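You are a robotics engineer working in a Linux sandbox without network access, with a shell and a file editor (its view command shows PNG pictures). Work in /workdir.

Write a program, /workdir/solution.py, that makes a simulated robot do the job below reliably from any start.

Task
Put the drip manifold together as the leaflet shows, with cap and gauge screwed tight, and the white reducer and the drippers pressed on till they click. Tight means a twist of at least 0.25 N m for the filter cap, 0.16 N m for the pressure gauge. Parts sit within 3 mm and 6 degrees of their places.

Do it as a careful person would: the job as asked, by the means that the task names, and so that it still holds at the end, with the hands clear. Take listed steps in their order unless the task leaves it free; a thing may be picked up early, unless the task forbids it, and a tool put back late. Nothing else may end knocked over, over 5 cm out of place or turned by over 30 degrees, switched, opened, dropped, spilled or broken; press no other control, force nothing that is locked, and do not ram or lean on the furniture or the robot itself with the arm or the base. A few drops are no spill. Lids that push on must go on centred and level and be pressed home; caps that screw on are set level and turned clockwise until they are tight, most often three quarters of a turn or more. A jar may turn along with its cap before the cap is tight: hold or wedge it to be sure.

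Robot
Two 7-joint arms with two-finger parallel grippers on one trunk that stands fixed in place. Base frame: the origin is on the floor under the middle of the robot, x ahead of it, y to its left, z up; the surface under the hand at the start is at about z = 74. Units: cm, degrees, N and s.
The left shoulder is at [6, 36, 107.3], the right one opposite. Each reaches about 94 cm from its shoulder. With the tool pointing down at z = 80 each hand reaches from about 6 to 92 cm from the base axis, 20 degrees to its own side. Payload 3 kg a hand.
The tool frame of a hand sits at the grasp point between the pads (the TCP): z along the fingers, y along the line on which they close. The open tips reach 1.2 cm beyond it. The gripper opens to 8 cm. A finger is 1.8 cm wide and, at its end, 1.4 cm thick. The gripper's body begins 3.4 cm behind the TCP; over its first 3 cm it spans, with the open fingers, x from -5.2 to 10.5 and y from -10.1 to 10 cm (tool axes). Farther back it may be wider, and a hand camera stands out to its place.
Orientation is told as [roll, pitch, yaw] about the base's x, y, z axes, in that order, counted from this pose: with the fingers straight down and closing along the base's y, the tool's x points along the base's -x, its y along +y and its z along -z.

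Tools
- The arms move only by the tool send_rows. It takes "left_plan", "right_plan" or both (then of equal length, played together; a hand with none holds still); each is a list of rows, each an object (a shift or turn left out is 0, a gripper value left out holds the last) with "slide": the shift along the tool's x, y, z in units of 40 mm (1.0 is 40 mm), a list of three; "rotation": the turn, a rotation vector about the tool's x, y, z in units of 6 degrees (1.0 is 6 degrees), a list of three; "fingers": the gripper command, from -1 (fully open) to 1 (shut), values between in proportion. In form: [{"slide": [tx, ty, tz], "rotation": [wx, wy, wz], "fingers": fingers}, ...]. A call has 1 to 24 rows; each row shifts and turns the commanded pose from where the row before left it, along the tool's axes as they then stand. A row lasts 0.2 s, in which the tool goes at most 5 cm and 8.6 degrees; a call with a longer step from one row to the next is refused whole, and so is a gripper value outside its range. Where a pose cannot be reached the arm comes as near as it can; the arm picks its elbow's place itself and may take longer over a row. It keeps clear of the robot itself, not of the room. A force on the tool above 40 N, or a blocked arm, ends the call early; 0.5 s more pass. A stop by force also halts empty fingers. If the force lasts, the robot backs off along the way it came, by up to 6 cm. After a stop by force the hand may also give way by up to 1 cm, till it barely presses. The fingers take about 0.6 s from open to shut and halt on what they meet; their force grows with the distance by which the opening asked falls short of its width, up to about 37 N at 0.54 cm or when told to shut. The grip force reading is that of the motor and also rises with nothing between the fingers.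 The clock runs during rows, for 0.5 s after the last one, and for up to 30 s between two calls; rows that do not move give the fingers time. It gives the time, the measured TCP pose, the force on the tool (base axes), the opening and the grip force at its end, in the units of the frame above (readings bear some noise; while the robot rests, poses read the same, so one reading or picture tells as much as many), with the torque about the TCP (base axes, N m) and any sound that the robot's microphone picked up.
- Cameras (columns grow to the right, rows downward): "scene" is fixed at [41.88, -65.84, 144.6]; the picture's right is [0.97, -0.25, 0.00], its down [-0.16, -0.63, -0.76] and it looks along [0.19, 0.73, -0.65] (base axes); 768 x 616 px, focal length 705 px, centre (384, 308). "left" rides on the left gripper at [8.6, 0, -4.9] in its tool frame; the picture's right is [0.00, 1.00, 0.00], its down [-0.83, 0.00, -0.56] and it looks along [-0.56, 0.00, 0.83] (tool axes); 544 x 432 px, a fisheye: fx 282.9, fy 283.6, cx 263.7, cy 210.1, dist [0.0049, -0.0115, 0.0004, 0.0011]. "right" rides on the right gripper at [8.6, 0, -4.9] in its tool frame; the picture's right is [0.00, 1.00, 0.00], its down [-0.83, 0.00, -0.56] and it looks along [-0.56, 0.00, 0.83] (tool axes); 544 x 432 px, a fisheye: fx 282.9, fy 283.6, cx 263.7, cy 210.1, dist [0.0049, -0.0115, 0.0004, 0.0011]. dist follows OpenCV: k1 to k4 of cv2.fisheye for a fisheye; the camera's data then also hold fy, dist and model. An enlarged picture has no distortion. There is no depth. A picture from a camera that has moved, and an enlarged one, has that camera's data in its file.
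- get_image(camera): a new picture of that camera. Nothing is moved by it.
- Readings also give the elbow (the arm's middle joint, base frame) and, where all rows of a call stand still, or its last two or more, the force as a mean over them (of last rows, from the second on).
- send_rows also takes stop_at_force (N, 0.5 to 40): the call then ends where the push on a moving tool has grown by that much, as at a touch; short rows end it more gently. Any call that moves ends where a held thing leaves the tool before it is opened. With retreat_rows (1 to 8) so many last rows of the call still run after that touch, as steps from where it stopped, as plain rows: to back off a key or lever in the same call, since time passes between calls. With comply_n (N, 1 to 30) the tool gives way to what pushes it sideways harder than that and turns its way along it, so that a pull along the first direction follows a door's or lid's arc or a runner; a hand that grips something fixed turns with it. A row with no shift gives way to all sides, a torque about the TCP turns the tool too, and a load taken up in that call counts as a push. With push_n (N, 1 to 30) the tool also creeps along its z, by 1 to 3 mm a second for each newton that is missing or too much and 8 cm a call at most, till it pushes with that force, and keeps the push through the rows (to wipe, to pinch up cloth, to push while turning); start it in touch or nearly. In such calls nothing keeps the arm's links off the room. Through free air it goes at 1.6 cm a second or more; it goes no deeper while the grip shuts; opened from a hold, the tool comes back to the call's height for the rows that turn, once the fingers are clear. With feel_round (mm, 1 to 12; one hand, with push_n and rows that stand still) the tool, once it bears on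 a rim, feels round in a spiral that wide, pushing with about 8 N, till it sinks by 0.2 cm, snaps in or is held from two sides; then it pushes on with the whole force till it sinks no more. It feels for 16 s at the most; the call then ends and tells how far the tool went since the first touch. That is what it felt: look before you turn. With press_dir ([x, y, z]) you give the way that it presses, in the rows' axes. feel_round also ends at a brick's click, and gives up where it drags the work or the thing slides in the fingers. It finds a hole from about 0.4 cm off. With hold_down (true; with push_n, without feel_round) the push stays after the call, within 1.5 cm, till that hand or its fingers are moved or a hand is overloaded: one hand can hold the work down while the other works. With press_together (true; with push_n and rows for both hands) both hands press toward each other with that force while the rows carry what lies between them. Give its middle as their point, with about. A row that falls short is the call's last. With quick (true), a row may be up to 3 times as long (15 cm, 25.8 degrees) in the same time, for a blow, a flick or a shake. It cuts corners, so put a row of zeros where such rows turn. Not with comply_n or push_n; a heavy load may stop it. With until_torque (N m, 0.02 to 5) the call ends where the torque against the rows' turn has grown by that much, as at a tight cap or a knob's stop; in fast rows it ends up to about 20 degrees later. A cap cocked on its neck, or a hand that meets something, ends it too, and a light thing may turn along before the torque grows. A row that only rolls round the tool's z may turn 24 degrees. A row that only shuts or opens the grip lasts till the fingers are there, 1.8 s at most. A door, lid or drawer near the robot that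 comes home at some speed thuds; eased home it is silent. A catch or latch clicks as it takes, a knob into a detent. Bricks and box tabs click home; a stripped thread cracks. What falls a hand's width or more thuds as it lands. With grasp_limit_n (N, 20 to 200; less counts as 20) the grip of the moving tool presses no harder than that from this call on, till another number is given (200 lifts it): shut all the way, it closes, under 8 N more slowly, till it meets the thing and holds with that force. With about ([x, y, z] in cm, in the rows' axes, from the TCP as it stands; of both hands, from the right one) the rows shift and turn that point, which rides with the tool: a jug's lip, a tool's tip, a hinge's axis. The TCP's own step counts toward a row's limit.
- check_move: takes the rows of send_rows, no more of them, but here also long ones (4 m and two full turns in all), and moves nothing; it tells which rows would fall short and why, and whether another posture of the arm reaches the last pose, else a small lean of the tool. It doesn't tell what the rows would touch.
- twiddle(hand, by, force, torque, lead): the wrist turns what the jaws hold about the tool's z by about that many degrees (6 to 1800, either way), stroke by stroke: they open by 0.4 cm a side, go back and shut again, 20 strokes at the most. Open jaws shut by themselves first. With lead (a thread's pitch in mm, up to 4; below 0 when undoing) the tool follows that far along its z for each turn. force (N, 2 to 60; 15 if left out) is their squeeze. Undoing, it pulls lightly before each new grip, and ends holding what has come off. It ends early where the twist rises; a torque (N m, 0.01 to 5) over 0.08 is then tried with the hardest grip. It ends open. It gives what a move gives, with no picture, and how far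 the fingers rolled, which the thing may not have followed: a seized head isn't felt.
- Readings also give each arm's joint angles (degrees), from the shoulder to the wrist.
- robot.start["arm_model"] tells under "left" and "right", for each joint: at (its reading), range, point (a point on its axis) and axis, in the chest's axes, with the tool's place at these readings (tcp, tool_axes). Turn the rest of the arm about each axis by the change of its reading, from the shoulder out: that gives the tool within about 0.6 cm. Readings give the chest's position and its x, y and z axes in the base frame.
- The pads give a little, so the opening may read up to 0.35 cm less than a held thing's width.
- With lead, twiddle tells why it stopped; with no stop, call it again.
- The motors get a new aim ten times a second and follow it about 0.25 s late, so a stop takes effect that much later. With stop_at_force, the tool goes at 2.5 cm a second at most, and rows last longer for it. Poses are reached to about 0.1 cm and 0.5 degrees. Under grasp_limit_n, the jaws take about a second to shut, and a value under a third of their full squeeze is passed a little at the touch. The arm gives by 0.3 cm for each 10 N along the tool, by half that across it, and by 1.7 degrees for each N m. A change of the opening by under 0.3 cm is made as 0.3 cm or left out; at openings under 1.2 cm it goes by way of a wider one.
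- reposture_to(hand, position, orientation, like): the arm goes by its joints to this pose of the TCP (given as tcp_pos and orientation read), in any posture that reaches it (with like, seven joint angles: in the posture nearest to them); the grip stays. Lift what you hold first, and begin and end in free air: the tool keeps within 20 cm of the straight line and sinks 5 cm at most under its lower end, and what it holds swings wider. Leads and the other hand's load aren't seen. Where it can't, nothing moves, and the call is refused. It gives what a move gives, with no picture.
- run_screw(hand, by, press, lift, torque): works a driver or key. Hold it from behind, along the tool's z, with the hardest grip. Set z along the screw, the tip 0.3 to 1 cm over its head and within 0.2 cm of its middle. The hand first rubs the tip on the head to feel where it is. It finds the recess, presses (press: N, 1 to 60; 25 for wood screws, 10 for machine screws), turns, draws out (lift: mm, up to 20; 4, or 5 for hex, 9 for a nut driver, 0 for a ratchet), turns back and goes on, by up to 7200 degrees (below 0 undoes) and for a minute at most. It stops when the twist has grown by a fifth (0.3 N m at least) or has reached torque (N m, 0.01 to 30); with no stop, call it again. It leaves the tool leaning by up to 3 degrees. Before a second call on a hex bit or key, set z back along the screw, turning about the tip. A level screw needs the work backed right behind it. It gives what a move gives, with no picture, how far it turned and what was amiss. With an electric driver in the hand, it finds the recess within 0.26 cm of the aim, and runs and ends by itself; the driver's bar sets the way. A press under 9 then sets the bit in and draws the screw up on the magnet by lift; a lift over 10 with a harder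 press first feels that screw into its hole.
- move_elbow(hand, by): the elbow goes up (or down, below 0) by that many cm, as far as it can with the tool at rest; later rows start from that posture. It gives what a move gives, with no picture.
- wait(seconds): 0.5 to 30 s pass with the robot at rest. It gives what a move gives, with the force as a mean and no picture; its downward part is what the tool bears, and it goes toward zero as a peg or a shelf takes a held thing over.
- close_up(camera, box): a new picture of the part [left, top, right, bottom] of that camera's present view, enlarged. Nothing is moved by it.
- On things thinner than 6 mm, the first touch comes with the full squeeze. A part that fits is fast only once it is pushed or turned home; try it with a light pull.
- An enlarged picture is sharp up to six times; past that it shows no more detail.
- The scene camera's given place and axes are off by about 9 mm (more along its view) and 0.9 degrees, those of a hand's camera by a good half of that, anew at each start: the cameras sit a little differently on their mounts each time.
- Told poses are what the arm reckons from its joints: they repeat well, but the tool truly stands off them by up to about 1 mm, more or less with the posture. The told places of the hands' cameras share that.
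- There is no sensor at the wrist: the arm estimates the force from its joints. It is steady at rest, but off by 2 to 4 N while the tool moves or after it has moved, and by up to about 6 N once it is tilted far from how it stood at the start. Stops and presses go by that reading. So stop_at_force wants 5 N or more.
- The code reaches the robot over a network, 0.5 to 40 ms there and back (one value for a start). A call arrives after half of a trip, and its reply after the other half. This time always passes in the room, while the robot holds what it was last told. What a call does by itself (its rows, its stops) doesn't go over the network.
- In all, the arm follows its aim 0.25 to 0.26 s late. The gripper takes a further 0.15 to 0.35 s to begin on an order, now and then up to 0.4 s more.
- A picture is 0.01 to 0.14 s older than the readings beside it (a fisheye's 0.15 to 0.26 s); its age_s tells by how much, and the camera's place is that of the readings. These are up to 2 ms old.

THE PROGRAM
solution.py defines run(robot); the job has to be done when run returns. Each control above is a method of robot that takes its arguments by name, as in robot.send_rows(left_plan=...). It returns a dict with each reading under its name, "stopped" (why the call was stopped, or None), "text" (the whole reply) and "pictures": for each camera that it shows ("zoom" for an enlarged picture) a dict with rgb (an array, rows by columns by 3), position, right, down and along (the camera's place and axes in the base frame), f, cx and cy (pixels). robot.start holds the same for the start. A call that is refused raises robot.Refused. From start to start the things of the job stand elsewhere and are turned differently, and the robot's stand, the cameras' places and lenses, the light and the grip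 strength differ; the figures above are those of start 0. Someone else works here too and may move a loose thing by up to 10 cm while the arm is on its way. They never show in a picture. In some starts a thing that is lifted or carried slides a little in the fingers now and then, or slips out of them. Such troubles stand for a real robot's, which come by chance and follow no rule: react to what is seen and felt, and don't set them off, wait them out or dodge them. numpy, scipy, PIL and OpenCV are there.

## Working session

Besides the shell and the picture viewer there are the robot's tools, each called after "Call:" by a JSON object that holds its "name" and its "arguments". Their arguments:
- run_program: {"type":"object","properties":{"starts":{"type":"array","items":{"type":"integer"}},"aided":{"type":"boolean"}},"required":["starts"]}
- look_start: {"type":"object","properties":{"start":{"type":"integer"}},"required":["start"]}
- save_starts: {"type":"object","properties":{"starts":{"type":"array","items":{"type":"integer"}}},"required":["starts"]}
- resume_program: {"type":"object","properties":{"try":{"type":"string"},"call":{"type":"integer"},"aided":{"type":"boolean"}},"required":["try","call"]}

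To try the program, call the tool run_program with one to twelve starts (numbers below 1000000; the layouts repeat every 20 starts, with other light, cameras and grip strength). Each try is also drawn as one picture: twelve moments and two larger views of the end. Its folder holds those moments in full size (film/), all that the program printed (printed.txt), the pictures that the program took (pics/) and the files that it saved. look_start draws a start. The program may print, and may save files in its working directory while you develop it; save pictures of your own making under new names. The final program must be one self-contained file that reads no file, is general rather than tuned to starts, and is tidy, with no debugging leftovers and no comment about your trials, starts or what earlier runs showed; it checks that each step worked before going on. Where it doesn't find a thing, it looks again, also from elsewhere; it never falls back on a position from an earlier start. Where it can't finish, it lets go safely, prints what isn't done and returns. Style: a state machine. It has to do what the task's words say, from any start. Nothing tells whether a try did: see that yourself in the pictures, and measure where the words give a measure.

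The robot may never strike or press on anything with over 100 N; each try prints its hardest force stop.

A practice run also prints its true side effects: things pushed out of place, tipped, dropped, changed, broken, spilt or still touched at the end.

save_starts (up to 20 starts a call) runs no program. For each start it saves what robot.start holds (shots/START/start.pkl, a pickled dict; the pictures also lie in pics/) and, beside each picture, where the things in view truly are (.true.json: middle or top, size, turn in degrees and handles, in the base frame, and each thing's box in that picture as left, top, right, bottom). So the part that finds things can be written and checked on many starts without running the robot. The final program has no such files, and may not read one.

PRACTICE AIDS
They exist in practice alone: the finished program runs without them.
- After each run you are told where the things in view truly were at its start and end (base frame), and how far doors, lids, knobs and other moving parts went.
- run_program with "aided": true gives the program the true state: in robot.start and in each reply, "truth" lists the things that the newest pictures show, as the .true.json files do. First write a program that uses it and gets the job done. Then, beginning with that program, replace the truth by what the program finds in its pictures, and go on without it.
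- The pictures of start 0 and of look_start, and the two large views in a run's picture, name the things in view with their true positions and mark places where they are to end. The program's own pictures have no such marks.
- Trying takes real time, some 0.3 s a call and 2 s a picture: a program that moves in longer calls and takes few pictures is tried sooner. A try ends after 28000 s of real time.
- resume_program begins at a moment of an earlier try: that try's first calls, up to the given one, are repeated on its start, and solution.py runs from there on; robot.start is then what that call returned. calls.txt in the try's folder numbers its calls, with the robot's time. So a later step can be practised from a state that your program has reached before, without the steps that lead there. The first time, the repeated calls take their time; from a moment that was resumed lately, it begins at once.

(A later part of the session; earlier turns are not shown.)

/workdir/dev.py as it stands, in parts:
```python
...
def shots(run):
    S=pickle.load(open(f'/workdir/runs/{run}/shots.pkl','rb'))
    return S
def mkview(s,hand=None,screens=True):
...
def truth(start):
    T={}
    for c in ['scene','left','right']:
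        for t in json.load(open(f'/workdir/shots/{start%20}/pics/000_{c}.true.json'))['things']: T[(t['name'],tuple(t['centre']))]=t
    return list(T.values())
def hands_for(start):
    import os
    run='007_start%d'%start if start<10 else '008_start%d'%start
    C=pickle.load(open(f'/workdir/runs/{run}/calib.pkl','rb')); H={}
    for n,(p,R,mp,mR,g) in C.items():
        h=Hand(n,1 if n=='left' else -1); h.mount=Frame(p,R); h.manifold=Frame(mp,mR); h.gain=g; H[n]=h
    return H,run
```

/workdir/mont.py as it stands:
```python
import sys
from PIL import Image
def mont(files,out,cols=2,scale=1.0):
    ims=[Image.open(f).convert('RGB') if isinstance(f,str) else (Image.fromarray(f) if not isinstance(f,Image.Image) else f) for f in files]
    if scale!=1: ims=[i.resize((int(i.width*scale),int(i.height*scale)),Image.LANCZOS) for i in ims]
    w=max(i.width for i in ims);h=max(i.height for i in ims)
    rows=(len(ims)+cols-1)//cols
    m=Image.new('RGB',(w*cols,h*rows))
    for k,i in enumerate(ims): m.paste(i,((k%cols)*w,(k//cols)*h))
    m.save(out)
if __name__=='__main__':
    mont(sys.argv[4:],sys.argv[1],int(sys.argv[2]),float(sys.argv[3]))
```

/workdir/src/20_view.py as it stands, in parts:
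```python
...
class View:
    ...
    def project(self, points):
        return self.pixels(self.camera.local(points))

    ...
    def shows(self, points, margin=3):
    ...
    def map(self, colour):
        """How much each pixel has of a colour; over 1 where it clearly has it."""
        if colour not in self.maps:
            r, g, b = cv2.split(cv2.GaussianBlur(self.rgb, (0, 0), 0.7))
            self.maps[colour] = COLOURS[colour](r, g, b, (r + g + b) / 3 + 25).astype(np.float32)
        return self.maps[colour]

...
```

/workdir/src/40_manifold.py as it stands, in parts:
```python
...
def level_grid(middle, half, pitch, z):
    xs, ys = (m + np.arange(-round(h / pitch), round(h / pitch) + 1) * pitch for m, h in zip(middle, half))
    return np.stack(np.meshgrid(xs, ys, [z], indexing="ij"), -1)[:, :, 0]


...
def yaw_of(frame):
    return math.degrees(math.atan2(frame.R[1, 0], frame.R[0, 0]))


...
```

```bash
cd /workdir && cat src/10_geom.py src/20_view.py
```

```text
import copy
import math
from collections import namedtuple

import cv2
import numpy as np
from scipy.optimize import least_squares
from scipy.spatial.transform import Rotation

# ---------------------------------------------------------------- frames and solids

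EX, EY, EZ = np.eye(3)
FINGERS_DOWN = np.diag([-1.0, 1.0, -1.0])


def unit(v):
    return np.asarray(v, float) / np.linalg.norm(v)


def turn(axis, degrees):
    return Rotation.from_rotvec(unit(axis) * math.radians(degrees)).as_matrix()


def spin(vector):
    """The rotation for a rotation vector in degrees."""
    return cv2.Rodrigues(np.radians(np.asarray(vector, float)))[0]


def angle_between(a, b):
    return math.degrees(math.atan2(np.linalg.norm(np.cross(a, b)), np.dot(a, b)))


def swing(a, b):
    """The shortest rotation that takes direction a to direction b."""
    axis = np.cross(a, b)
    if np.linalg.norm(axis) < 1e-9:
        return np.eye(3) if np.dot(a, b) > 0 else turn(np.cross(a, [0.3, 0.5, 0.8]), 180)
    return turn(axis, angle_between(a, b))


def aim(yaw=0.0, tilt=0.0, lean=0.0):
    """Tool axes, counted from fingers down; a positive tilt raises the hand's camera."""
    return turn(EZ, yaw) @ FINGERS_DOWN @ turn(EY, tilt) @ turn(EX, lean)


class Frame:
    """A place p and axes R (as columns)."""

    def __init__(self, p=(0, 0, 0), R=None):
        self.p = np.array(p, float)
        self.R = np.eye(3) if R is None else np.array(R, float)

    def __call__(self, points):
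        return np.asarray(points, float) @ self.R.T + self.p

    def __matmul__(self, other):
        return Frame(self(other.p), self.R @ other.R)

    def local(self, points):
        return (np.asarray(points, float) - self.p) @ self.R

    def inverse(self):
        return Frame(-self.p @ self.R, self.R.T)

    def moved(self, shift):
        return Frame(self.p + shift, self.R)

    def slid(self, shift):
        return Frame(self(shift), self.R)

    @property
    def axis(self):
        return self.R[:, 2]


def flat_frame(x, y, z, yaw):
    return Frame((x, y, z), turn(EZ, yaw))


def ring_points(radius, z, at=(0, 0), count=48):
    a = np.arange(count) * 2 * math.pi / count
    return np.c_[at[0] + radius * np.cos(a), at[1] + radius * np.sin(a), np.full(count, float(z))]


def lathe(profile, at=(0, 0)):
    """Points of a convex round solid, from (radius, z) pairs."""
    return np.vstack([ring_points(r, z, at) for r, z in profile])


def corners(low, high):
    return np.array([[x, y, z] for x in (low[0], high[0]) for y in (low[1], high[1])
                     for z in (low[2], high[2])], float)


class Box:
    def __init__(self, frame, low, high):
        low, high = np.array(low, float), np.array(high, float)
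        self.frame, self.half = frame.slid((low + high) / 2), abs(high - low) / 2

    def distance(self, points):
        d = abs(self.frame.local(points)) - self.half
        return np.linalg.norm(np.maximum(d, 0), axis=-1) + np.minimum(d.max(-1), 0)

    def hides(self, eye, points):
        """Which of the points lie behind the box as seen from the eye."""
        start = self.frame.local(eye)
        way = self.frame.local(points) - start
        way[abs(way) < 1e-9] = 1e-9
        a, b = (-self.half - start) / way, (self.half - start) / way
        enter, leave = np.minimum(a, b).max(-1), np.maximum(a, b).min(-1)
        return (enter < leave) & (enter > 0) & (enter < 1)


class Cylinder(Box):
    def __init__(self, frame, radius, bottom, top):
        super().__init__(frame, (-radius, -radius, bottom), (radius, radius, top))

    def distance(self, points):
        q = self.frame.local(points)
        r, z = np.hypot(q[..., 0], q[..., 1]) - self.half[0], abs(q[..., 2]) - self.half[2]
        return np.hypot(np.maximum(r, 0), np.maximum(z, 0)) + np.minimum(np.maximum(r, z), 0)


# ---------------------------------------------------------------- pictures and model fitting

class View:
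    """A picture, its camera, and the solids that may hide things in it."""

    def __init__(self, picture, hand=None, screens=()):
        if hand:
            self.hand, self.tool, self.camera = hand, hand.pose, hand.pose @ hand.mount
        else:
            self.hand, self.tool = None, None
            self.camera = Frame(picture["position"], np.c_[picture["right"], picture["down"], picture["along"]])
        self.rgb = picture["rgb"] * np.array(hand.gain if hand else (1, 1, 1), np.float32)
        self.f = np.array([picture["f"], picture.get("fy", picture["f"])])
        self.middle = np.array([picture["cx"], picture["cy"]]) - 0.5
        self.lens = picture["dist"] if picture.get("model") == "fisheye" else None
        self.size = np.array(picture["rgb"].shape[1::-1])
        self.screens = list(screens)
        self.maps = {}

    def unscreened(self):
        twin = copy.copy(self)
        twin.screens = []
        return twin

    def bend(self, a):
        k, s = self.lens, a * a
        return a * (1 + s * (k[0] + s * (k[1] + s * (k[2] + s * k[3]))))

    def pixels(self, q):
        """Pixels of points given in the camera's axes."""
        if self.lens is None:
            return q[..., :2] / np.maximum(q[..., 2:], 1e-3) * self.f + self.middle
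        r = np.linalg.norm(q[..., :2], axis=-1, keepdims=True) + 1e-12
        return q[..., :2] / r * self.bend(np.arctan2(r, q[..., 2:])) * self.f + self.middle

    def project(self, points):
        return self.pixels(self.camera.local(points))

    def rays(self, pixels):
        q = (np.asarray(pixels, float) - self.middle) / self.f
        if self.lens is None:
            return np.concatenate([q, np.ones_like(q[..., :1])], -1) @ self.camera.R.T
        r = np.linalg.norm(q, axis=-1, keepdims=True) + 1e-12
        a = r
        for _ in range(3):
            a = a + r - self.bend(a)
        return np.concatenate([q / r * np.sin(a), np.cos(a)], -1) @ self.camera.R.T

    def on_level(self, pixels, z):
        rays = self.rays(pixels)
        return self.camera.p + rays * (z - self.camera.p[2]) / np.minimum(rays[..., 2:], -1e-3)

    def shows(self, points, margin=3):
        points = np.atleast_2d(points)
        q = self.camera.local(points)
        uv = self.pixels(q)
        seen = (uv > margin).all(-1) & (uv < self.size - 1 - margin).all(-1)
        seen &= q[..., 2] > 0.55 * np.linalg.norm(q, axis=-1)
        for screen in self.screens:
            seen &= ~screen.hides(self.camera.p, points)
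        return seen

    def map(self, colour):
        """How much each pixel has of a colour; over 1 where it clearly has it."""
        if colour not in self.maps:
            r, g, b = cv2.split(cv2.GaussianBlur(self.rgb, (0, 0), 0.7))
            self.maps[colour] = COLOURS[colour](r, g, b, (r + g + b) / 3 + 25).astype(np.float32)
        return self.maps[colour]

    def sample(self, colour, pixels):
        uv = np.asarray(pixels, np.float32).reshape(-1, pixels.shape[-2], 2)
        values = cv2.remap(self.map(colour), uv, None, cv2.INTER_LINEAR, borderMode=cv2.BORDER_REPLICATE)
        return values.reshape(pixels.shape[:-1])


COLOURS = {
    "red": lambda r, g, b, s: (r - 1.5 * g + 0.5 * b) / s / 0.42,
    "green": lambda r, g, b, s: (g - np.maximum(r, b)) / s / 0.24,
    "yellow": lambda r, g, b, s: (np.minimum(r, 1.25 * g) - b - np.maximum(r - 1.6 * g, 0)) / s / 0.62,
    "blue": lambda r, g, b, s: (b - 0.5 * r - 0.5 * g) / s / 0.27,
    "white": lambda r, g, b, s: (np.minimum(r, b) - 100) / 55,
    "light": lambda r, g, b, s: (s - 75) / 40,
    "dark": lambda r, g, b, s: (110 - s) / 22,
    "warm": lambda r, g, b, s: (r - 0.5 * g - 0.5 * b) / s / 0.1,
}

Piece = namedtuple("Piece", "points colour")
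Fit = namedtuple("Fit", "x support count error")


class Shape:
    """Convex pieces; their joint outline is what a picture shows. A piece of no colour only hides."""

    def __init__(self, pieces):
        self.pieces = pieces
        self.points = np.vstack([piece.points for piece in pieces])
        self.starts = np.cumsum([0] + [len(piece.points) for piece in pieces])

    def hulls(self, uv):
        return [a + cv2.convexHull(uv[a:b].astype(np.float32), returnPoints=False)[:, 0]
                for a, b in zip(self.starts, self.starts[1:])]

    def outline(self, uv, spacing):
        """For each piece: its colour, samples of its free outline as blends of two points, their normals."""
        hulls = self.hulls(uv)
        sides = [uv[np.roll(h, -1)] - uv[h] for h in hulls]
        lengths = [np.linalg.norm(s, axis=1) + 1e-9 for s in sides]
        normals = [np.c_[s[:, 1], -s[:, 0]] / n[:, None] for s, n in zip(sides, lengths)]
        for i, (piece, hull) in enumerate(zip(self.pieces, hulls)):
            if piece.colour is None or len(hull) < 3:
                continue
            run = np.r_[0, np.cumsum(lengths[i])]
            at = np.linspace(0, run[-1], int(np.clip(run[-1] / spacing, 12, 90)), endpoint=False)
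            side = np.searchsorted(run, at, side="right") - 1
            a, b, t = hull[side], np.roll(hull, -1)[side], ((at - run[side]) / lengths[i][side])[:, None]
            spot = uv[a] * (1 - t) + uv[b] * t + 1.5 * normals[i][side]
            free = np.ones(len(at), bool)
            for j, other in enumerate(hulls):
                if j != i and len(other) > 2:
                    free &= (spot @ normals[j].T - (uv[other] * normals[j]).sum(1)).max(1) > 0.5
            yield piece.colour, a[free], b[free], t[free], normals[i][side][free]


def find_edges(view, colour, spots, normals, reach):
    """Along each normal: how far off the colour ends, and how sharply."""
    steps = np.arange(-reach - 2, reach + 2.1, 0.5)
    lines = spots[:, None] + steps[None, :, None] * normals[:, None]
    across = normals[:, None, ::-1] * [1, -1]
    values = sum(view.sample(colour, lines + k * across) for k in (-1.0, 0.0, 1.0)) / 3
    drop, steps = values[:, :-6] - values[:, 6:], steps[3:-3]
    best = np.clip(np.argmax(drop * (1 - 0.5 * (steps / steps[-1]) ** 2), axis=1), 1, len(steps) - 2)
    before, peak, after = (drop[np.arange(len(best)), best + k] for k in (-1, 0, 1))
    bias = np.clip((after - before) / np.maximum(4 * peak - 2 * before - 2 * after, 1e-6), -1, 1)
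    return steps[best] + 0.5 * bias, peak


def fit(shape, place, x, spread, views, reaches):
    """Move the shape's outline onto the edges in the views.

    place(x, view) gives the shape's points in the camera's axes; spread tells how far each of x may be
    off; reaches tells, round by round, how far (cm) edges are looked for.
    """
    x = first = np.array(x, float)
    spread = np.array(spread, float)
    support, count, error = 0.0, 0, 9.0
    for reach in reaches:
        marks, count = [], 0
        for view in views:
            q = place(x, view)
            scale = view.f[0] / np.linalg.norm(q.mean(0))
            uv, found = view.pixels(q), []
            for colour, a, b, t, normals in shape.outline(uv, max(3.0, 0.1 * scale)):
                spots = q[a] * (1 - t) + q[b] * t
                seen = view.shows(view.camera(spots)) if len(a) else np.zeros(0, bool)
                if seen.any():
                    a, b, t, normals, spots = a[seen], b[seen], t[seen], normals[seen], view.pixels(spots[seen])
                    off, sharp = find_edges(view, colour, spots, normals, max(2.5, round(reach * scale)))
                    weight = np.clip((sharp - 0.1) / 0.25, 0, 1)
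                    found.append((a, b, t, normals, (spots * normals).sum(1) + off, weight))
                    count += len(a)
            if found:
                marks.append((view, max(0.7, reach * scale / 6), *map(np.concatenate, zip(*found))))
        if count < 8:
            return Fit(x, 0.0, count, 9.0)

        def misses(x):
            out = []
            for view, _, a, b, t, normals, edge, _ in marks:
                q = place(x, view)
                out.append((view.pixels(q[a] * (1 - t) + q[b] * t) * normals).sum(1) - edge)
            return np.concatenate(out)

        weights = np.concatenate([m[-1] for m in marks])
        slack = np.concatenate([np.full(len(m[-1]), m[1]) for m in marks])
        here = misses(x)
        slope = np.stack([(misses(x + d) - here) / 1e-3 for d in 1e-3 * np.eye(len(x))], 1)
        step = np.zeros(len(x))
        for soft in (3, 2, 1, 1, 1, 1):
            w = weights / (1 + ((here + slope @ step) / (soft * slack)) ** 2) / slack ** 2 / 4
            normal = slope.T @ (slope * w[:, None]) + np.diag(spread ** -2.0)
            step = -np.linalg.solve(normal, slope.T @ (w * here) + (x - first) / spread ** 2)
        x = x + step
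        left = abs(here + slope @ step)
        good = (weights > 0.3) & (left < 2.2 * slack)
        support, error = good.mean(), float(np.sqrt(np.mean(left[good] ** 2))) if good.any() else 9.0
    return Fit(x, support, count, error)
```

```bash
cd /workdir && cat src/30_rig.py src/40_manifold.py
```

```text
# ---------------------------------------------------------------- the robot

TABLE = 74.0
TABLE_COLOUR = np.array([108.0, 123.0, 114.0])
TRAVEL_Z = 93.0
FINGERTIP = 1.2
ARM_SPAN = 71.9
CAMERA = Frame((8.6, 0, -4.86), turn(EY, -34.2) @ turn(EZ, 90))
HAND_BODY = [((-2.2, -10.3, -6.5), (2.2, 10.3, -3.4)), ((-3.1, -10.3, -11.3), (3.1, 10.3, -6.5)),
             ((-5.3, -1.8, -8.4), (-2.2, 1.8, -4.3)), ((7.4, -1.4, -8.8), (11.2, 1.4, -5.1)),
             ((3.1, -0.7, -10.5), (7.4, 0.7, -7.0)), ((-4.8, -9.5, -16.0), (4.8, 9.5, -11.3)),
             ((-5.5, -5.5, -26.0), (5.5, 5.5, -16.0))]
FINGER = [((-0.9, 0.0, -0.65), (0.9, 1.45, FINGERTIP)), ((-1.0, 0.7, -1.7), (1.0, 2.1, -0.65)),
          ((-1.05, 1.2, -3.4), (1.05, 2.65, -1.7))]


def finger_spans(width):
    return [((low[0], side * (width / 2 + low[1]), low[2]), (high[0], side * (width / 2 + high[1]), high[2]))
            for side in (1, -1) for low, high in FINGER]


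def skin(spans, pitch):
    """Points all over the faces of boxes."""
    points = []
    for low, high in spans:
        ticks = [np.linspace(a, b, math.ceil(abs(b - a) / pitch) + 1) for a, b in zip(low, high)]
        grid = np.stack(np.meshgrid(*ticks, indexing="ij"), -1).reshape(-1, 3)
        points.append(grid[(np.isclose(grid, low) | np.isclose(grid, high)).any(1)])
    return np.vstack(points)


BODY_SKIN = np.vstack([skin(HAND_BODY[:4], 0.9), skin(HAND_BODY[4:], 2.0)])


class Trouble(Exception):
    """A step did not go as planned."""


class Hand:
    def __init__(self, name, side):
        self.name, self.side = name, side
        self.shoulder = np.array([6.0, 36.0 * side, 107.3])
        self.mount, self.gain = CAMERA, np.ones(3)
        self.pose, self.width, self.force, self.joints = Frame(), 8.0, np.zeros(3), np.zeros(7)
        self.order = self.pose
        self.manifold = None
        self.park = Frame((46, 44 * side, 104), aim())

    def bearing(self, point):
        return math.degrees(math.atan2(point[1] - self.shoulder[1], point[0] - self.shoulder[0]))

    def twist(self, pose):
        """The tool's turn about its own z, counted from the middle of what the wrist allows."""
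        upright = swing(pose.axis, -EZ) @ pose.R
        yaw = math.degrees(math.atan2(-upright[1, 0], -upright[0, 0]))
        return (yaw - self.bearing(pose.p) + 45 * self.side + 180) % 360 - 180

    def slack(self, pose):
        """By how many cm the arm could stretch farther at this pose."""
        way = pose((0, 0, -20.7)) - self.shoulder
        along = way @ pose.axis
        return ARM_SPAN - math.hypot(along, math.sqrt(max(way @ way - along ** 2, 0)) - 8.8)

    def reaches(self, pose, slack=0.7):
        return slack < self.slack(pose) < 45 and abs(self.twist(pose)) < 155

    def solids(self, pad=0.0):
        spans = finger_spans(self.width) + HAND_BODY
        return [Box(self.pose, np.minimum(a, b) - pad, np.maximum(a, b) + pad) for a, b in spans]

    def path(self, start, goal, step, sweep):
        """Poses from start to goal, easing in and out; the wrist turns the way that it is free to."""
        leans = [Rotation.from_matrix(swing(-EZ, f.axis)).as_rotvec(degrees=True) for f in (start, goal)]
        yaws = [self.twist(f) + self.bearing(f.p) - 45 * self.side for f in (start, goal)]
        degrees = math.hypot(np.linalg.norm(leans[1] - leans[0]), yaws[1] - yaws[0])
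        count = max(np.linalg.norm(goal.p - start.p) / step, degrees / sweep)
        speeds = np.ones(max(1, math.ceil(count)))
        if count > 1.5:
            speeds = np.r_[0.3, 0.7, speeds[1:], 0.6, 0.2]
        return [Frame(start.p + t * (goal.p - start.p),
                      spin(leans[0] + t * (leans[1] - leans[0])) @ aim(yaws[0] + t * (yaws[1] - yaws[0])))
                for t in np.cumsum(speeds) / speeds.sum()]


def gap_between(a, b):
    return np.linalg.norm(a.p - b.p), math.degrees(Rotation.from_matrix(a.R.T @ b.R).magnitude())


def blend(a, b, t):
    return Frame(a.p + t * (b.p - a.p), a.R @ spin(t * Rotation.from_matrix(a.R.T @ b.R).as_rotvec(degrees=True)))


def rows_along(start, poses):
    rows = []
    for pose in poses:
        step = start.inverse() @ pose
        rotation = Rotation.from_matrix(step.R).as_rotvec(degrees=True)
        rows.append({"slide": (step.p / 4).tolist(), "rotation": (rotation / 6).tolist()})
        start = pose
    return rows


class Rig:
    """The two arms and their cameras."""

    def __init__(self, robot):
        self.robot = robot
        self.left, self.right = Hand("left", 1), Hand("right", -1)
        self.hands = (self.left, self.right)
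        self.read(robot.start)

    def other(self, hand):
        return self.right if hand is self.left else self.left

    def read(self, reply):
        for hand in self.hands:
            axes = Rotation.from_euler("xyz", reply[hand.name + "_orientation"], degrees=True).as_matrix()
            hand.pose = Frame(reply[hand.name + "_tcp_pos"], axes @ FINGERS_DOWN)
            hand.width = reply[hand.name + "_grip_width"]
            hand.force = np.array(reply[hand.name + "_force"])
            hand.moment = np.array(reply[hand.name + "_moment"])
            hand.joints = np.array(reply[hand.name + "_joint angles"])
            shift, degrees = gap_between(hand.order, hand.pose)
            if shift > 0.3 or degrees > 1.2 or "measured one" in (reply.get("stopped") or ""):
                hand.order = hand.pose
        return reply

    def send(self, plans, **options):
        """Play rows for one hand or both, 24 at a time."""
        length = max(len(rows) for rows in plans.values())
        for i in range(0, length, 24):
            share = {hand.name + "_plan": (rows + [{}] * length)[:length][i:i + 24] for hand, rows in plans.items()}
            reply = self.robot.send_rows(**share, **options)
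            for hand in plans:
                for row in share[hand.name + "_plan"]:
                    hand.order = hand.order @ Frame(4 * np.array(row.get("slide", (0, 0, 0))), spin(6 * np.array(row.get("rotation", (0, 0, 0)))))
            self.read(reply)
            if reply["stopped"]:
                break
        return reply

    def plan(self, hand, goals, step=3.5, sweep=7.0):
        poses = [hand.order]
        for goal in goals:
            poses += hand.path(poses[-1], goal, step, sweep)
        return rows_along(hand.order, poses[1:])

    def move(self, hand, *goals, step=3.5, sweep=7.0, rest=1, **options):
        reply = self.send({hand: self.plan(hand, goals, step, sweep) + [{}] * rest}, **options)
        hand.order = blend(hand.order, hand.pose, 0.5)
        return reply

    def grip(self, hand, width, **options):
        return self.send({hand: [{"fingers": float(np.clip(1 - width / 4, -1, 1))}]}, **options)

    def wait(self, seconds):
        return self.read(self.robot.wait(seconds=seconds))

    def view(self, hand, picture, screens=()):
        own = hand.solids(0.08)[:6] if hand else self.left.solids(0.5)
        other = self.other(hand).solids(0.1) if hand else self.right.solids(0.5)
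        return View(picture, hand, [*own, *other, *screens])

    def look(self, hand, screens=()):
        return self.view(hand, self.robot.get_image(camera=hand.name)["pictures"][hand.name], screens)

    def zoom(self, hand, points, screens=()):
        """An enlarged picture that holds the points."""
        lens = View(self.robot.start["pictures"][hand.name], hand)
        uv = lens.project(points)
        low, high = np.clip(uv.min(0) - 4, 0, lens.size - 30), np.clip(uv.max(0) + 4, 30, lens.size)
        reply = self.robot.close_up(camera=hand.name, box=[*map(float, low), *map(float, high)])
        return self.view(hand, reply["pictures"]["zoom"], screens)


def facing(target, yaw, tilt, distance):
    """The tool pose whose camera looks at the target."""
    axes = aim(yaw, tilt)
    return Frame(target - axes @ CAMERA((0, 0, distance)), axes)


# ---------------------------------------------------------------- the manifold and the cameras' mounts

SOCKET_TOP = 5.9
SOCKETS = np.array([(x, y, SOCKET_TOP) for x in (2.2, -2.2) for y in (4.2, 0.0, -4.2)])
STUD_Y, HOUSING_Y, NIPPLE_Y = 9.6, 15.8, 21.8
SOCKET_RIM = Shape([Piece(ring_points(1.0, 0), "light")])
PADS = Shape([Piece(np.vstack([corners((-0.92, 4 * side, -0.495), (0.92, 4.875 * side, 0.865)),
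                               corners((-0.585, 4 * side, -0.495), (0.585, 4.875 * side, FINGERTIP))]), "dark")
              for side in (1, -1)])


def level_grid(middle, half, pitch, z):
    xs, ys = (m + np.arange(-round(h / pitch), round(h / pitch) + 1) * pitch for m, h in zip(middle, half))
    return np.stack(np.meshgrid(xs, ys, [z], indexing="ij"), -1)[:, :, 0]


def match_sockets(view, middle, half, yaws, pitch):
    """Where the six light rings show best: (likeness, frame)."""
    grid = level_grid(middle, np.add(half, 6.5), pitch, TABLE + SOCKET_TOP)
    picture = np.clip(view.sample("light", view.project(grid)), -0.5, 3)
    picture[~view.shows(grid.reshape(-1, 3), 0).reshape(picture.shape)] = 1
    patch, best = level_grid((0, 0), (6.5, 6.5), pitch, SOCKET_TOP), (0.0, None)
    for yaw in yaws:
        gap = np.linalg.norm(patch[:, :, None] - SOCKETS @ turn(EZ, yaw).T, axis=-1).min(-1)
        inside = (abs(patch @ turn(EZ, yaw))[..., :2] < (3.5, 5.5)).all(-1)
        pattern = cv2.GaussianBlur(((gap > 0.5) & (gap < 1.0)).astype(np.float32), (0, 0), 0.15 / pitch)
        likeness = cv2.matchTemplate(picture, pattern, cv2.TM_CCOEFF_NORMED, mask=inside.astype(np.float32))
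        likeness[~(abs(likeness) < 1)] = 0
        spot = np.array(np.unravel_index(likeness.argmax(), likeness.shape)) + len(patch) // 2
        if likeness.max() > best[0]:
            best = (float(likeness.max()), flat_frame(*grid[tuple(spot)][:2], TABLE, yaw))
    return best


def yaw_of(frame):
    return math.degrees(math.atan2(frame.R[1, 0], frame.R[0, 0]))


def socket_marks(view, manifold):
    """The pixels of the sockets' middles in a close view, as (view, socket, pixel)."""
    _, frame = match_sockets(view, manifold.p[:2], (2.5, 2.5), yaw_of(manifold) + np.arange(-3, 4, 1.5), 0.07)
    marks = []
    for socket in SOCKETS if frame else ():
        found = fit(SOCKET_RIM, lambda x, v: v.camera.local(SOCKET_RIM.points * x[2] + frame(socket) + (*x[:2], 0)),
                    (0, 0, 1), (0.3, 0.3, 0.1), [view], (0.3, 0.2, 0.1, 0.06))
        if found.support > 0.75 and found.count > 20 and abs(found.x[2] - 1) < 0.09:
            marks.append((view, socket, view.project(frame(socket) + (*found.x[:2], 0))))
    return marks


def pad_marks(views, mount):
    """The pixels of the open pads' middles in wide views, as (view, place on the tool, pixel)."""
    def seat(x):
        return mount.inverse() @ Frame(x[:3], turn(CAMERA.axis, x[3]))

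    views = [view.unscreened() for view in views]
    found = fit(PADS, lambda x, v: seat(x)(PADS.points), np.zeros(4), (0.3, 0.3, 0.3, 1), views,
                (0.4, 0.3, 0.2, 0.15, 0.1, 0.06))
    if found.support < 0.6:
        return []
    return [(views[0], spot, views[0].pixels(seat(found.x)(spot))) for spot in ((0, 4.4, 0.3), (0, -4.4, 0.3))]


def solve_mount(sockets, pads, manifold):
    """The camera's true seat on the hand and the manifold's frame, with the misfit in cm."""
    views = list({id(view): view for view, _, _ in sockets}.values())
    first = np.r_[np.zeros(6), manifold.p[:2], TABLE, yaw_of(manifold), np.zeros(3 * len(views))]
    spread = np.r_[0.6, 0.6, 0.6, 0.6, 0.6, 0.6, 5, 5, 0.06, 10, np.full(3 * len(views), 0.05)]

    def misses(x):
        mount, frame = CAMERA @ Frame(x[:3], spin(x[3:6])), flat_frame(*x[6:10])
        cameras = [(view.tool @ mount).moved(shift) for view, shift in zip(views, x[10:].reshape(-1, 3))]
        gaps = [(view.pixels(cameras[views.index(view)].local(frame(spot))) - pixel) / view.f * 25
                for view, spot, pixel in sockets]
        gaps += [(view.pixels(mount.local(spot)) - pixel) / view.f * 10 for view, spot, pixel in pads]
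        return np.r_[np.ravel(gaps) / 0.01, (x - first) / spread]

    result = least_squares(misses, first)
    x = result.x
    return CAMERA @ Frame(x[:3], spin(x[3:6])), flat_frame(*x[6:10]), 0.01 * np.std(result.fun[:-len(first)])


def colour_gain(view):
    """Gains that give the table its usual colour."""
    grid = level_grid((55, view.camera.p[1]), (18, 25), 1.0, TABLE).reshape(-1, 3)
    u, v = view.project(grid[view.shows(grid)]).astype(int).T
    return np.clip(TABLE_COLOUR / np.median(view.rgb[v, u], axis=0), 0.6, 1.6)
```

```bash
cd /workdir && cat mk.py dev.py exp/hook.py exp/tools.py exp/e3.py exp/e5.py
```

```text
import sys,pickle,glob
# mk.py exp_file : builds solution.py with saved calibrations keyed on the start pose
import json
cal={}
for s in range(20):
    run='007_start%d'%s if s<10 else '008_start%d'%s
    C=pickle.load(open(f'/workdir/runs/{run}/calib.pkl','rb'))
    st=pickle.load(open(f'/workdir/shots/{s}/start.pkl','rb'))
    cal[round(st['pictures']['scene']['f'],2),round(st['pictures']['scene']['position'][0],1)]=(s,{n:[x.tolist() for x in v] for n,v in C.items()})
src=''.join(open(f).read() for f in sorted(glob.glob('/workdir/src/[1-4]*.py'))+['exp/hook.py','exp/tools.py',sys.argv[1]])
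src+='\nCAL=%r\n'%cal+'''
def load_cal(rig):
    p=rig.robot.start['pictures']['scene']; s,C=CAL[round(p['f'],2),round(p['position'][0],1)]
    for h in rig.hands:
        a=C[h.name]; h.mount=Frame(a[0],a[1]); h.manifold=Frame(a[2],a[3]); h.gain=np.array(a[4])
    return s
'''
open('/workdir/solution.py','w').write(src); print(len(cal))
import pickle, glob, json, sys, numpy as np, cv2
from mont import mont
np.set_printoptions(precision=3, suppress=True, linewidth=200)
for f in sorted(glob.glob('/workdir/src/[0-9]*.py')): exec(compile(open(f).read(),f,'exec'))
def draw(view,shape,q,im=None,col=(255,0,255),k=1):
    if im is None: im=cv2.resize(np.clip(view.rgb,0,255).astype(np.uint8),None,fx=k,fy=k,interpolation=cv2.INTER_CUBIC)
    uv=view.pixels(q)
    for c,a,b,t,n in shape.outline(uv,3):
        P=q[a]*(1-t)+q[b]*t
        if not len(P): continue
        ok=view.shows(view.camera(P))
        for (u,v),o in zip((view.pixels(P)+0.5)*k-0.5,ok):
            if abs(u)<5000 and abs(v)<5000: cv2.circle(im,(int(round(u*16)),int(round(v*16))),int(max(10,np.ptp(uv,axis=0).max()*k*16/300)),col if o else (0,255,255),-1,cv2.LINE_AA,4)
    return im
def crop(im,uv,pad=20,size=384):
    lo=uv.min(0)-pad;hi=uv.max(0)+pad;c=(lo+hi)/2;s=(hi-lo).max()/size
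    M=np.array([[s,0,c[0]-s*size/2],[0,s,c[1]-s*size/2]])
    return cv2.warpAffine(im,M,(size,size),flags=cv2.INTER_LINEAR|cv2.WARP_INVERSE_MAP)
def shots(run):
    S=pickle.load(open(f'/workdir/runs/{run}/shots.pkl','rb'))
    return S
def mkview(s,hand=None,screens=True):
    p=dict(s); p['rgb']=cv2.imdecode(s['png'],1)
    h=None
    if s['cam']!='scene':
        h=hand or Hand(s['cam'],1 if s['cam']=='left' else -1)
        if hand is None: h.mount=Frame(*s['mount']); h.gain=s['gain']
        a,b,w=s['poses'][s['cam']]; h.pose=Frame(a,b); h.width=w
    v=View(p,h,[Box(Frame(a,b),-h_,h_) for a,b,h_ in s['screens']] if screens else [])
    v.poses={h:Frame(a,b) for h,(a,b,w) in s['poses'].items()}; v.widths={h:w for h,(a,b,w) in s['poses'].items()}; v.cam=s['cam']; v.who=s['who']
    return v
def truth(start):
    T={}
    for c in ['scene','left','right']:
        for t in json.load(open(f'/workdir/shots/{start%20}/pics/000_{c}.true.json'))['things']: T[(t['name'],tuple(t['centre']))]=t
    return list(T.values())
def hands_for(start):
    import os
    run='007_start%d'%start if start<10 else '008_start%d'%start
    C=pickle.load(open(f'/workdir/runs/{run}/calib.pkl','rb')); H={}
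    for n,(p,R,mp,mR,g) in C.items():
        h=Hand(n,1 if n=='left' else -1); h.mount=Frame(p,R); h.manifold=Frame(mp,mR); h.gain=g; H[n]=h
    return H,run
import pickle, time
np.set_printoptions(precision=2, suppress=True, linewidth=200)
SHOTS = []
_view = Rig.view
def _saving(self, hand, picture, screens=()):
    v = _view(self, hand, picture, screens)
    import sys
    f = sys._getframe(1); names = []
    while f and len(names) < 5: names.append(f.f_code.co_name); f = f.f_back
    ok, png = cv2.imencode('.png', picture['rgb'])
    SHOTS.append(dict({k: x for k, x in picture.items() if k != 'rgb'}, png=png, cam=hand.name if hand else 'scene', who=names, mount=(hand.mount.p, hand.mount.R) if hand else None,
                      gain=hand.gain if hand else np.ones(3), poses={h.name: (h.pose.p, h.pose.R, h.width) for h in self.hands}, screens=[(s.frame.p, s.frame.R, s.half) for s in v.screens], time=LAST.get('time')))
    return v
Rig.view = _saving
LAST = {}
_read = Rig.read
def _reading(self, reply):
    LAST.clear(); LAST.update(reply)
    return _read(self, reply)
Rig.read = _reading
def dump(): pickle.dump(SHOTS, open('shots.pkl', 'wb'))
def say(h, tag=''):
    r = LAST; h = h.name
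    extra = {k: v for k, v in r.items() if not k.startswith(('left_', 'right_', 'chest', 'left j', 'right j', 'stops so', 'stopped in')) and k not in ('text', 'time', 'truth', 'pictures', 'arm_model') and v}
    print(tag, 't', r['time'], r[h + '_tcp_pos'], r[h + '_orientation'], 'F', r[h + '_force'], 'M', r[h + '_moment'], 'w', r[h + '_grip_width'], r[h + '_gripper_force'], extra or '')
def settle(rig, h, goal, tag='', n=3, tol=0.03):
    for i in range(n):
        err = goal.p - h.pose.p
        ang = np.degrees(np.linalg.norm(Rotation.from_matrix(h.pose.R.T @ goal.R).as_rotvec()))
        print('  settle', tag, i, np.round(err, 3), round(ang, 2))
        if np.linalg.norm(err) < tol and ang < 0.3: break
        rig.move(h, goal, rest=2)
def at(x, y, z, yaw=0, tilt=0): return Frame((x, y, z), aim(yaw, tilt))
def snap(rig, h, pts=None, scene=None):
    if pts is not None: rig.zoom(h, pts)
    else: rig.look(h)
def scene_zoom(rig, p, r=5):
    v = View(rig.robot.start['pictures']['scene']) if 'scene' in rig.robot.start.get('pictures', {}) else None
    uv = v.project(np.array(p) + corners((-r, -r, -r), (r, r, r)))
    lo, hi = uv.min(0), uv.max(0)
    rig.view(None, rig.robot.close_up(camera='scene', box=[*map(float, np.maximum(lo, 0)), *map(float, np.minimum(hi, (767, 615)))])['pictures']['zoom'])
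def side_look(rig, h, target, yaw, dist=22, tilt=35):
    pose = facing(np.array(target), yaw, tilt, dist)
    rig.move(h, pose, rest=2)
def run(robot):
    rig = Rig(robot); views = []
    for h in rig.hands:
        h.gain = colour_gain(View(robot.start['pictures'][h.name], h))
        views.append(rig.view(h, robot.start['pictures'][h.name]))
    rig.view(None, robot.start['pictures']['scene'])
    for x, y, z, yaw, tilt in [(56, 17, 108, 0, 12), (52, 42, 106, 0, 18), (73, 40, 106, -25, 0)]:
        rig.send({h: rig.plan(h, [Frame((x, y * h.side, z), aim(yaw * h.side, tilt))]) + [{}] * 2 for h in rig.hands})
        views += [rig.look(h) for h in rig.hands]
    rig.send({h: rig.plan(h, [h.park]) for h in rig.hands})
    found = [match_sockets(v, (70, -5), (18, 30), range(-12, 13, 4), 0.2) for v in views]
    man = max(found, key=lambda f: f[0])[1]
    for h in rig.hands:
        marks = []
        target = man((0, 0, SOCKET_TOP)); b = h.bearing(target)
        for yaw, tilt, dist in [(-60, 5, 24), (0, 18, 24), (60, 5, 24)]:
            for k in range(30):
                pose = facing(target, b + yaw * (1 - k / 40), tilt - k, dist + k * 0.5)
                if h.reaches(pose, 1.5) and pose.p[2] > 91: break
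            rig.move(h, pose, rest=3)
            v = rig.zoom(h, man(corners((-5, -7, 5.9), (5, 7, 5.9)))); m = socket_marks(v, man); marks += m
            if yaw: rig.look(h)
        mount, man, err = solve_mount(marks, [], man)
        pads = pad_marks([v for v in views if v.hand is h], mount)
        h.mount, h.manifold, err = solve_mount(marks, pads, man); man = h.manifold
        print(len(marks), len(pads), man.p, round(yaw_of(man), 2), round(err, 3), end=' ')
        rig.move(h, h.park)
    pickle.dump({h.name: (h.mount.p, h.mount.R, h.manifold.p, h.manifold.R, h.gain) for h in rig.hands}, open('calib.pkl', 'wb'))
    dump()
def run(robot):
    rig = Rig(robot); L, R = rig.hands
    try: go(rig, L, R)
    finally: dump()
RING = Shape([Piece(lathe([(2.475, -.22), (2.475, .22)]), 'red')])
def brief(tag, r): print(tag, 't', r['time'], r['left_tcp_pos'], 'w', r['left_grip_width'], r['left_gripper_force'], (r['stopped'] or '')[28:70], r.get('heard', ''))
def ringfit(rig, L, c, zs, sz, tag, screens=()):
    v = rig.zoom(L, c + corners((-3.5, -3.5, -2), (3.5, 3.5, 2)), screens)
    pl = lambda x, v: v.camera.local(RING.points @ spin((x[3], x[4], 0)).T + x[:3] + c)
    fs = [fit(RING, pl, (0, 0, k, 0, 0), (.5, .5, sz, sz * 30, sz * 30), [v], (.8, .6, .4, .3, .2, .1, .05)) for k in zs]
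    f = max(fs, key=lambda f: f.support)
    print(tag, 'ring', f.x, round(f.support, 2)); return c + f.x[:3]
def go(rig, L, R):
    load_cal(rig)
    T = {t['name']: t['centre'] for t in rig.robot.start['truth']}
    F, S = T['mesh filter'][:2], T['rubber seal'][:2]
    H = L.manifold((0, HOUSING_Y, 0)); H[2] = 74
    rig.move(R, R.park)
    sz = lambda: scene_zoom(rig, H + (0, 0, 8), 3.5)
    rig.move(L, at(*F, 90)); rig.grip(L, 5)
    rig.move(L, at(*F, 80.0), rest=2)
    r = rig.grip(L, 0, grasp_limit_n=20)
    rig.move(L, at(*F, 92), at(H[0], H[1], 89.5), rest=2); rig.move(L, at(H[0], H[1], 89))
    r = rig.move(L, at(H[0], H[1], 84.1), step=0.5, rest=2, stop_at_force=6)
    rig.grip(L, 6.0)
    rig.move(L, at(H[0], H[1], 92), at(*S, 90), at(*S, 79)); rig.move(L, at(*S, 76.1), rest=2)
    brief('grip', rig.grip(L, 4.86))
    P = (S[0] - 6.2, S[1])
    way = [at(*S, 77.2), at(*S, 78.2), at(S[0] - 2.5, S[1], 78.2), at(S[0] - 5, S[1], 78), at(*P, 77.3), at(*P, 76), at(*P, 75.35)]
    for k in range(4):
        r = rig.send({L: rows_along(L.order, way)}); brief('hop', r)
        if not r['stopped']: break
        near = int(np.argmin([np.linalg.norm(w.p - L.pose.p) for w in way])); way = way[min(near + (L.pose.p[2] > 77.9), len(way) - 1):]
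    rig.grip(L, 6.0); rig.move(L, at(*P, 82), rest=2); rig.grip(L, 1.3)
    c = ringfit(rig, L, np.array([*P, 74.22]), [0], 0.01, 'table')
    rig.move(L, at(c[0], c[1] + 2.1, 76.5)); rig.move(L, at(c[0], c[1] + 2.1, 75.24), step=0.4, rest=2)
    brief('wall', rig.grip(L, 0, grasp_limit_n=20))
    brief('lift', rig.move(L, at(c[0], c[1] + 2.1, 88), at(H[0], H[1] + 2.1, 88), step=2.5, rest=2))
    c = ringfit(rig, L, L.pose((0, -2.1, 1)), [0], 0.1, 'in hand')
    d = L.pose.p - c
    goal = at(*(H + (0, 0, 10.35) + d)); goal.p[2] = max(goal.p[2], 85.3)
    rig.move(L, goal, step=0.7, rest=2); print(L.pose.p - goal.p)
    ringfit(rig, L, H + (0, 0, 10.35), [0], 0.1, 'above'); sz()
    rig.grip(L, 1.6); rig.wait(0.5); sz()
    rig.move(L, at(H[0], H[1], 89)); rig.grip(L, 6)
    ringfit(rig, L, H, [6.65, 7.5, 8.3], 0.3, 'end', [Cylinder(Frame(H), 1.2, 8, 10)])
```

View /workdir/start0/pics/000_scene.png

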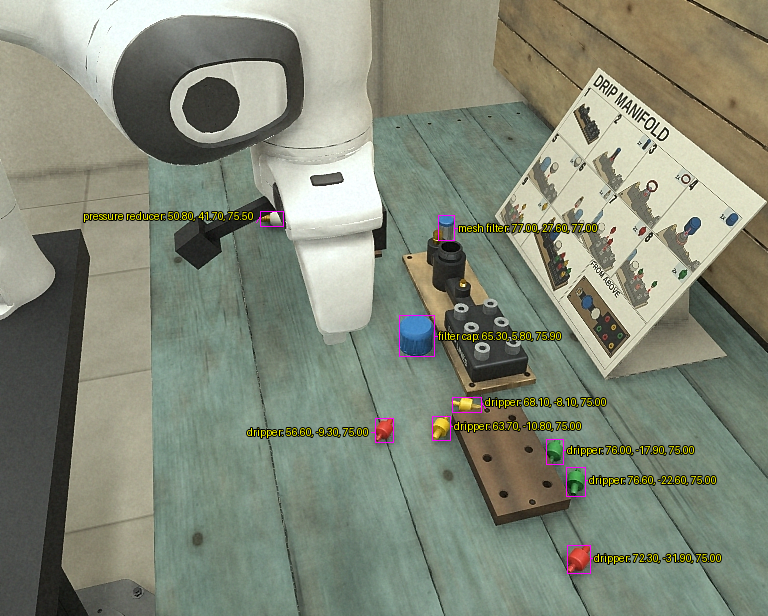

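```bash
cd /workdir && python3 -c "
from dev import *
for s in range(20):
    T=truth(s); H,run=hands_for(s)
    m=H['left'].manifold
    print('--',s,'man',m.p[:2].round(1),round(yaw_of(m),1))
    seen=set()
    print('  '+'; '.join('%s %s'%(t['name'].replace(' dripper','').replace('rubber ','').replace('pressure ',''),tuple(round(c) for c in t['centre'][:2])+((round(t['centre'][2]-74,1),) if 'dripper' in t['name'] or 'reducer' in t['name'] else ())) for t in T))
"
```

```text
-- 0 man [73.9  1.2] 0.4
  mesh filter (77, 28); seal (63, 37); filter cap (65, 6); gauge (60, 18); reducer (51, 42, 1.5); dripper (72, -32, 1.0); dripper (57, -9, 1.0); dripper (76, -18, 1.0); dripper (77, -23, 1.0); dripper (68, -8, 1.0); dripper (64, -11, 1.0)
-- 1 man [69.   1.2] 0.1
  mesh filter (79, 23); seal (58, 37); filter cap (67, 40); gauge (50, -2); reducer (56, 18, 1.5); dripper (76, 12, 1.1); dripper (62, 20, 1.0); dripper (78, -14, 1.0); dripper (71, -23, 1.0); dripper (59, 0, 1.0); dripper (78, -33, 1.0)
-- 2 man [ 69.  -18.8] -0.0
  mesh filter (75, 27); seal (58, 17); filter cap (70, 14); gauge (69, 29); reducer (48, 6, 1.5); dripper (55, -20, 1.0); dripper (63, -28, 1.0); dripper (72, -33, 1.0); dripper (60, -4, 1.0); dripper (51, -40, 1.0); dripper (52, -33, 1.0); leaflet (89, -13)
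-- 3 man [ 74.1 -13.9] 0.0
  mesh filter (72, 27); seal (63, 22); filter cap (52, 9); gauge (56, 27); reducer (84, 21, 1.5); dripper (56, -4, 1.0); dripper (68, -22, 1.0); dripper (82, -31, 1.0); dripper (64, -25, 1.0); dripper (91, -40, 1.0); dripper (59, -36, 1.0)
-- 4 man [74.  -3.7] 0.1
  mesh filter (82, 11); seal (63, 32); filter cap (55, 41); gauge (62, 0); reducer (56, 19, 1.5); dripper (66, 11, 1.0); dripper (51, 12, 1.0); dripper (51, -20, 1.0); dripper (80, -21, 1.0); dripper (57, -10, 1.0); dripper (76, -31, 1.0)
-- 5 man [79.  -8.8] 0.0
  mesh filter (82, 37); seal (68, 27); filter cap (57, 13); gauge (70, -8); reducer (82, 19, 1.5); dripper (65, -2, 1.0); dripper (52, -16, 1.0); dripper (86, -12, 1.0); dripper (60, 2, 1.0); dripper (64, -22, 1.0); dripper (82, -20, 1.0)
-- 6 man [74.1 -3.6] 0.1
  mesh filter (78, 41); seal (63, 32); filter cap (53, 22); gauge (52, 47); reducer (58, 14, 1.5); dripper (66, 18, 1.0); dripper (77, -36, 1.0); dripper (62, -4, 1.0); dripper (47, -7, 1.0); dripper (59, -28, 1.0); dripper (64, -12, 1.0)
-- 7 man [ 69.  -13.8] 0.0
  mesh filter (54, 3); seal (58, 22); filter cap (86, 20); gauge (68, 17); reducer (42, 25, 1.5); dripper (76, -5, 1.0); dripper (46, -10, 1.0); dripper (72, -39, 1.0); dripper (58, -35, 1.0); dripper (75, -24, 1.0); dripper (68, -23, 1.0)
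-- 8 man [ 68.9 -18.8] 0.0
  mesh filter (59, -3); seal (58, 17); filter cap (65, 25); gauge (50, 0); reducer (72, 34, 1.5); dripper (75, -34, 1.0); dripper (54, -46, 1.0); dripper (59, -44, 1.0); dripper (53, -10, 1.0); dripper (72, -42, 1.0); dripper (75, -16, 1.1)
-- 9 man [ 74.  -18.8] 0.1
  mesh filter (56, -12); seal (63, 17); filter cap (83, 12); gauge (62, -11); reducer (80, 19, 1.5); dripper (53, -26, 1.0); dripper (79, -31, 1.0); dripper (64, -38, 1.0); dripper (66, -24, 1.0); dripper (56, -30, 1.0); dripper (62, -48, 1.0)
-- 10 man [69.   1.3] 0.1
  mesh filter (58, 2); seal (58, 37); filter cap (46, 34); gauge (58, 21); reducer (74, 41, 1.5); dripper (50, 12, 1.0); dripper (55, 10, 1.0); dripper (76, 0, 1.0); dripper (68, -27, 1.0); dripper (73, -10, 1.0); dripper (56, -29, 1.0); leaflet (90, 13)
-- 11 man [69.  -8.8] 0.1
  mesh filter (49, 33); seal (58, 27); filter cap (57, 12); gauge (58, 3); reducer (74, 33, 1.5); dripper (54, -6, 1.0); dripper (47, -6, 1.0); dripper (84, -34, 1.0); dripper (53, -13, 1.0); dripper (75, -31, 1.0); dripper (76, -7, 1.0)
-- 12 man [69.  -8.7] 0.1
  mesh filter (49, 9); seal (58, 27); filter cap (83, 29); gauge (53, 37); reducer (65, 42, 1.5); dripper (60, -9, 1.0); dripper (58, -24, 1.0); dripper (47, -22, 1.0); dripper (54, -35, 1.0); dripper (52, -10, 1.0); dripper (83, -37, 1.0)
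-- 13 man [69.  -8.8] -0.0
  mesh filter (45, 11); seal (58, 27); filter cap (49, 29); gauge (53, -6); reducer (70, 37, 1.5); dripper (78, -6, 1.0); dripper (58, 8, 1.0); dripper (47, -20, 1.0); dripper (49, -29, 1.0); dripper (84, -30, 1.0); dripper (59, -20, 1.0)
-- 14 man [74.   1.2] 0.1
  mesh filter (65, 10); seal (63, 37); filter cap (89, 45); gauge (64, 1); reducer (48, 28, 1.5); dripper (58, 18, 1.0); dripper (58, 25, 1.0); dripper (56, -19, 1.0); dripper (54, 11, 1.0); dripper (61, -17, 1.0); dripper (89, -21, 1.0)
-- 15 man [ 79.1 -13.9] 0.0
  mesh filter (81, 28); seal (68, 22); filter cap (83, 17); gauge (63, -2); reducer (77, 38, 1.5); dripper (78, -42, 1.0); dripper (62, -9, 1.0); dripper (94, -42, 1.0); dripper (66, -19, 1.0); dripper (69, -36, 1.0); dripper (54, -37, 1.0)
-- 16 man [69.   1.1] -0.0
  mesh filter (49, 28); seal (58, 37); filter cap (73, 31); gauge (59, 14); reducer (43, 42, 1.5); dripper (55, -5, 1.0); dripper (46, 8, 1.0); dripper (52, -15, 1.0); dripper (76, 0, 1.0); dripper (60, 4, 1.0); dripper (69, -28, 1.0)
-- 17 man [69.1  1.2] 0.1
  mesh filter (58, 14); seal (58, 37); filter cap (81, 41); gauge (63, 46); reducer (71, 31, 1.5); dripper (54, 11, 1.0); dripper (59, -21, 1.0); dripper (45, -19, 1.0); dripper (56, -15, 1.0); dripper (58, -3, 1.0); dripper (42, 8, 1.0)
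-- 18 man [ 69.  -13.8] 0.1
  mesh filter (72, 20); seal (58, 22); filter cap (65, 46); gauge (59, 0); reducer (54, 30, 1.5); dripper (54, -8, 1.0); dripper (82, -28, 1.0); dripper (49, -23, 1.0); dripper (75, -15, 1.0); dripper (60, -15, 1.0); dripper (59, -46, 1.0)
-- 19 man [ 69.1 -18.8] 0.2
  mesh filter (75, 5); seal (58, 17); filter cap (40, 14); gauge (56, -14); reducer (52, -8, 1.5); dripper (62, -13, 1.0); dripper (43, -22, 1.0); dripper (46, -38, 1.0); dripper (77, -13, 1.0); dripper (52, -38, 1.0); dripper (53, -22, 1.0); leaflet (93, -11)
```

```bash
cd /workdir && cat > t7.py <<'E'
from dev import *
out=[]
for s in map(int,sys.argv[1:]):
    H,run=hands_for(s); S=shots(run)
    V=[mkview(x,H.get(x['cam'])) for x in S]
    V=[v for v in V if v.lens is not None]
    g=level_grid((68,0),(34,58),0.15,75.0)[::-1,::-1]
    stack=[]
    for v in V:
        uv=v.project(g).astype(np.float32)
        im=cv2.remap(v.rgb,uv,None,cv2.INTER_LINEAR)
        ok=v.shows(g.reshape(-1,3)).reshape(g.shape[:2])
        im[~ok]=np.nan; stack.append(im)
    im=np.nan_to_num(np.nanmedian(np.array(stack),0))
    im=np.clip(im,0,255).astype(np.uint8)
    cv2.putText(im,str(s),(5,25),0,0.9,(255,255,255),2)
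    cv2.imwrite(f'v/top{s}.png',im[...,::-1]); out.append(f'v/top{s}.png')
    print(s,len(V))
import subprocess
subprocess.run(['python3','mont.py','v/m.png','2','1']+out)
E
python3 t7.py 0 1 3 5 7 15 2>/dev/null
```

```text
0 12
1 12
3 12
5 12
7 12
15 12
```

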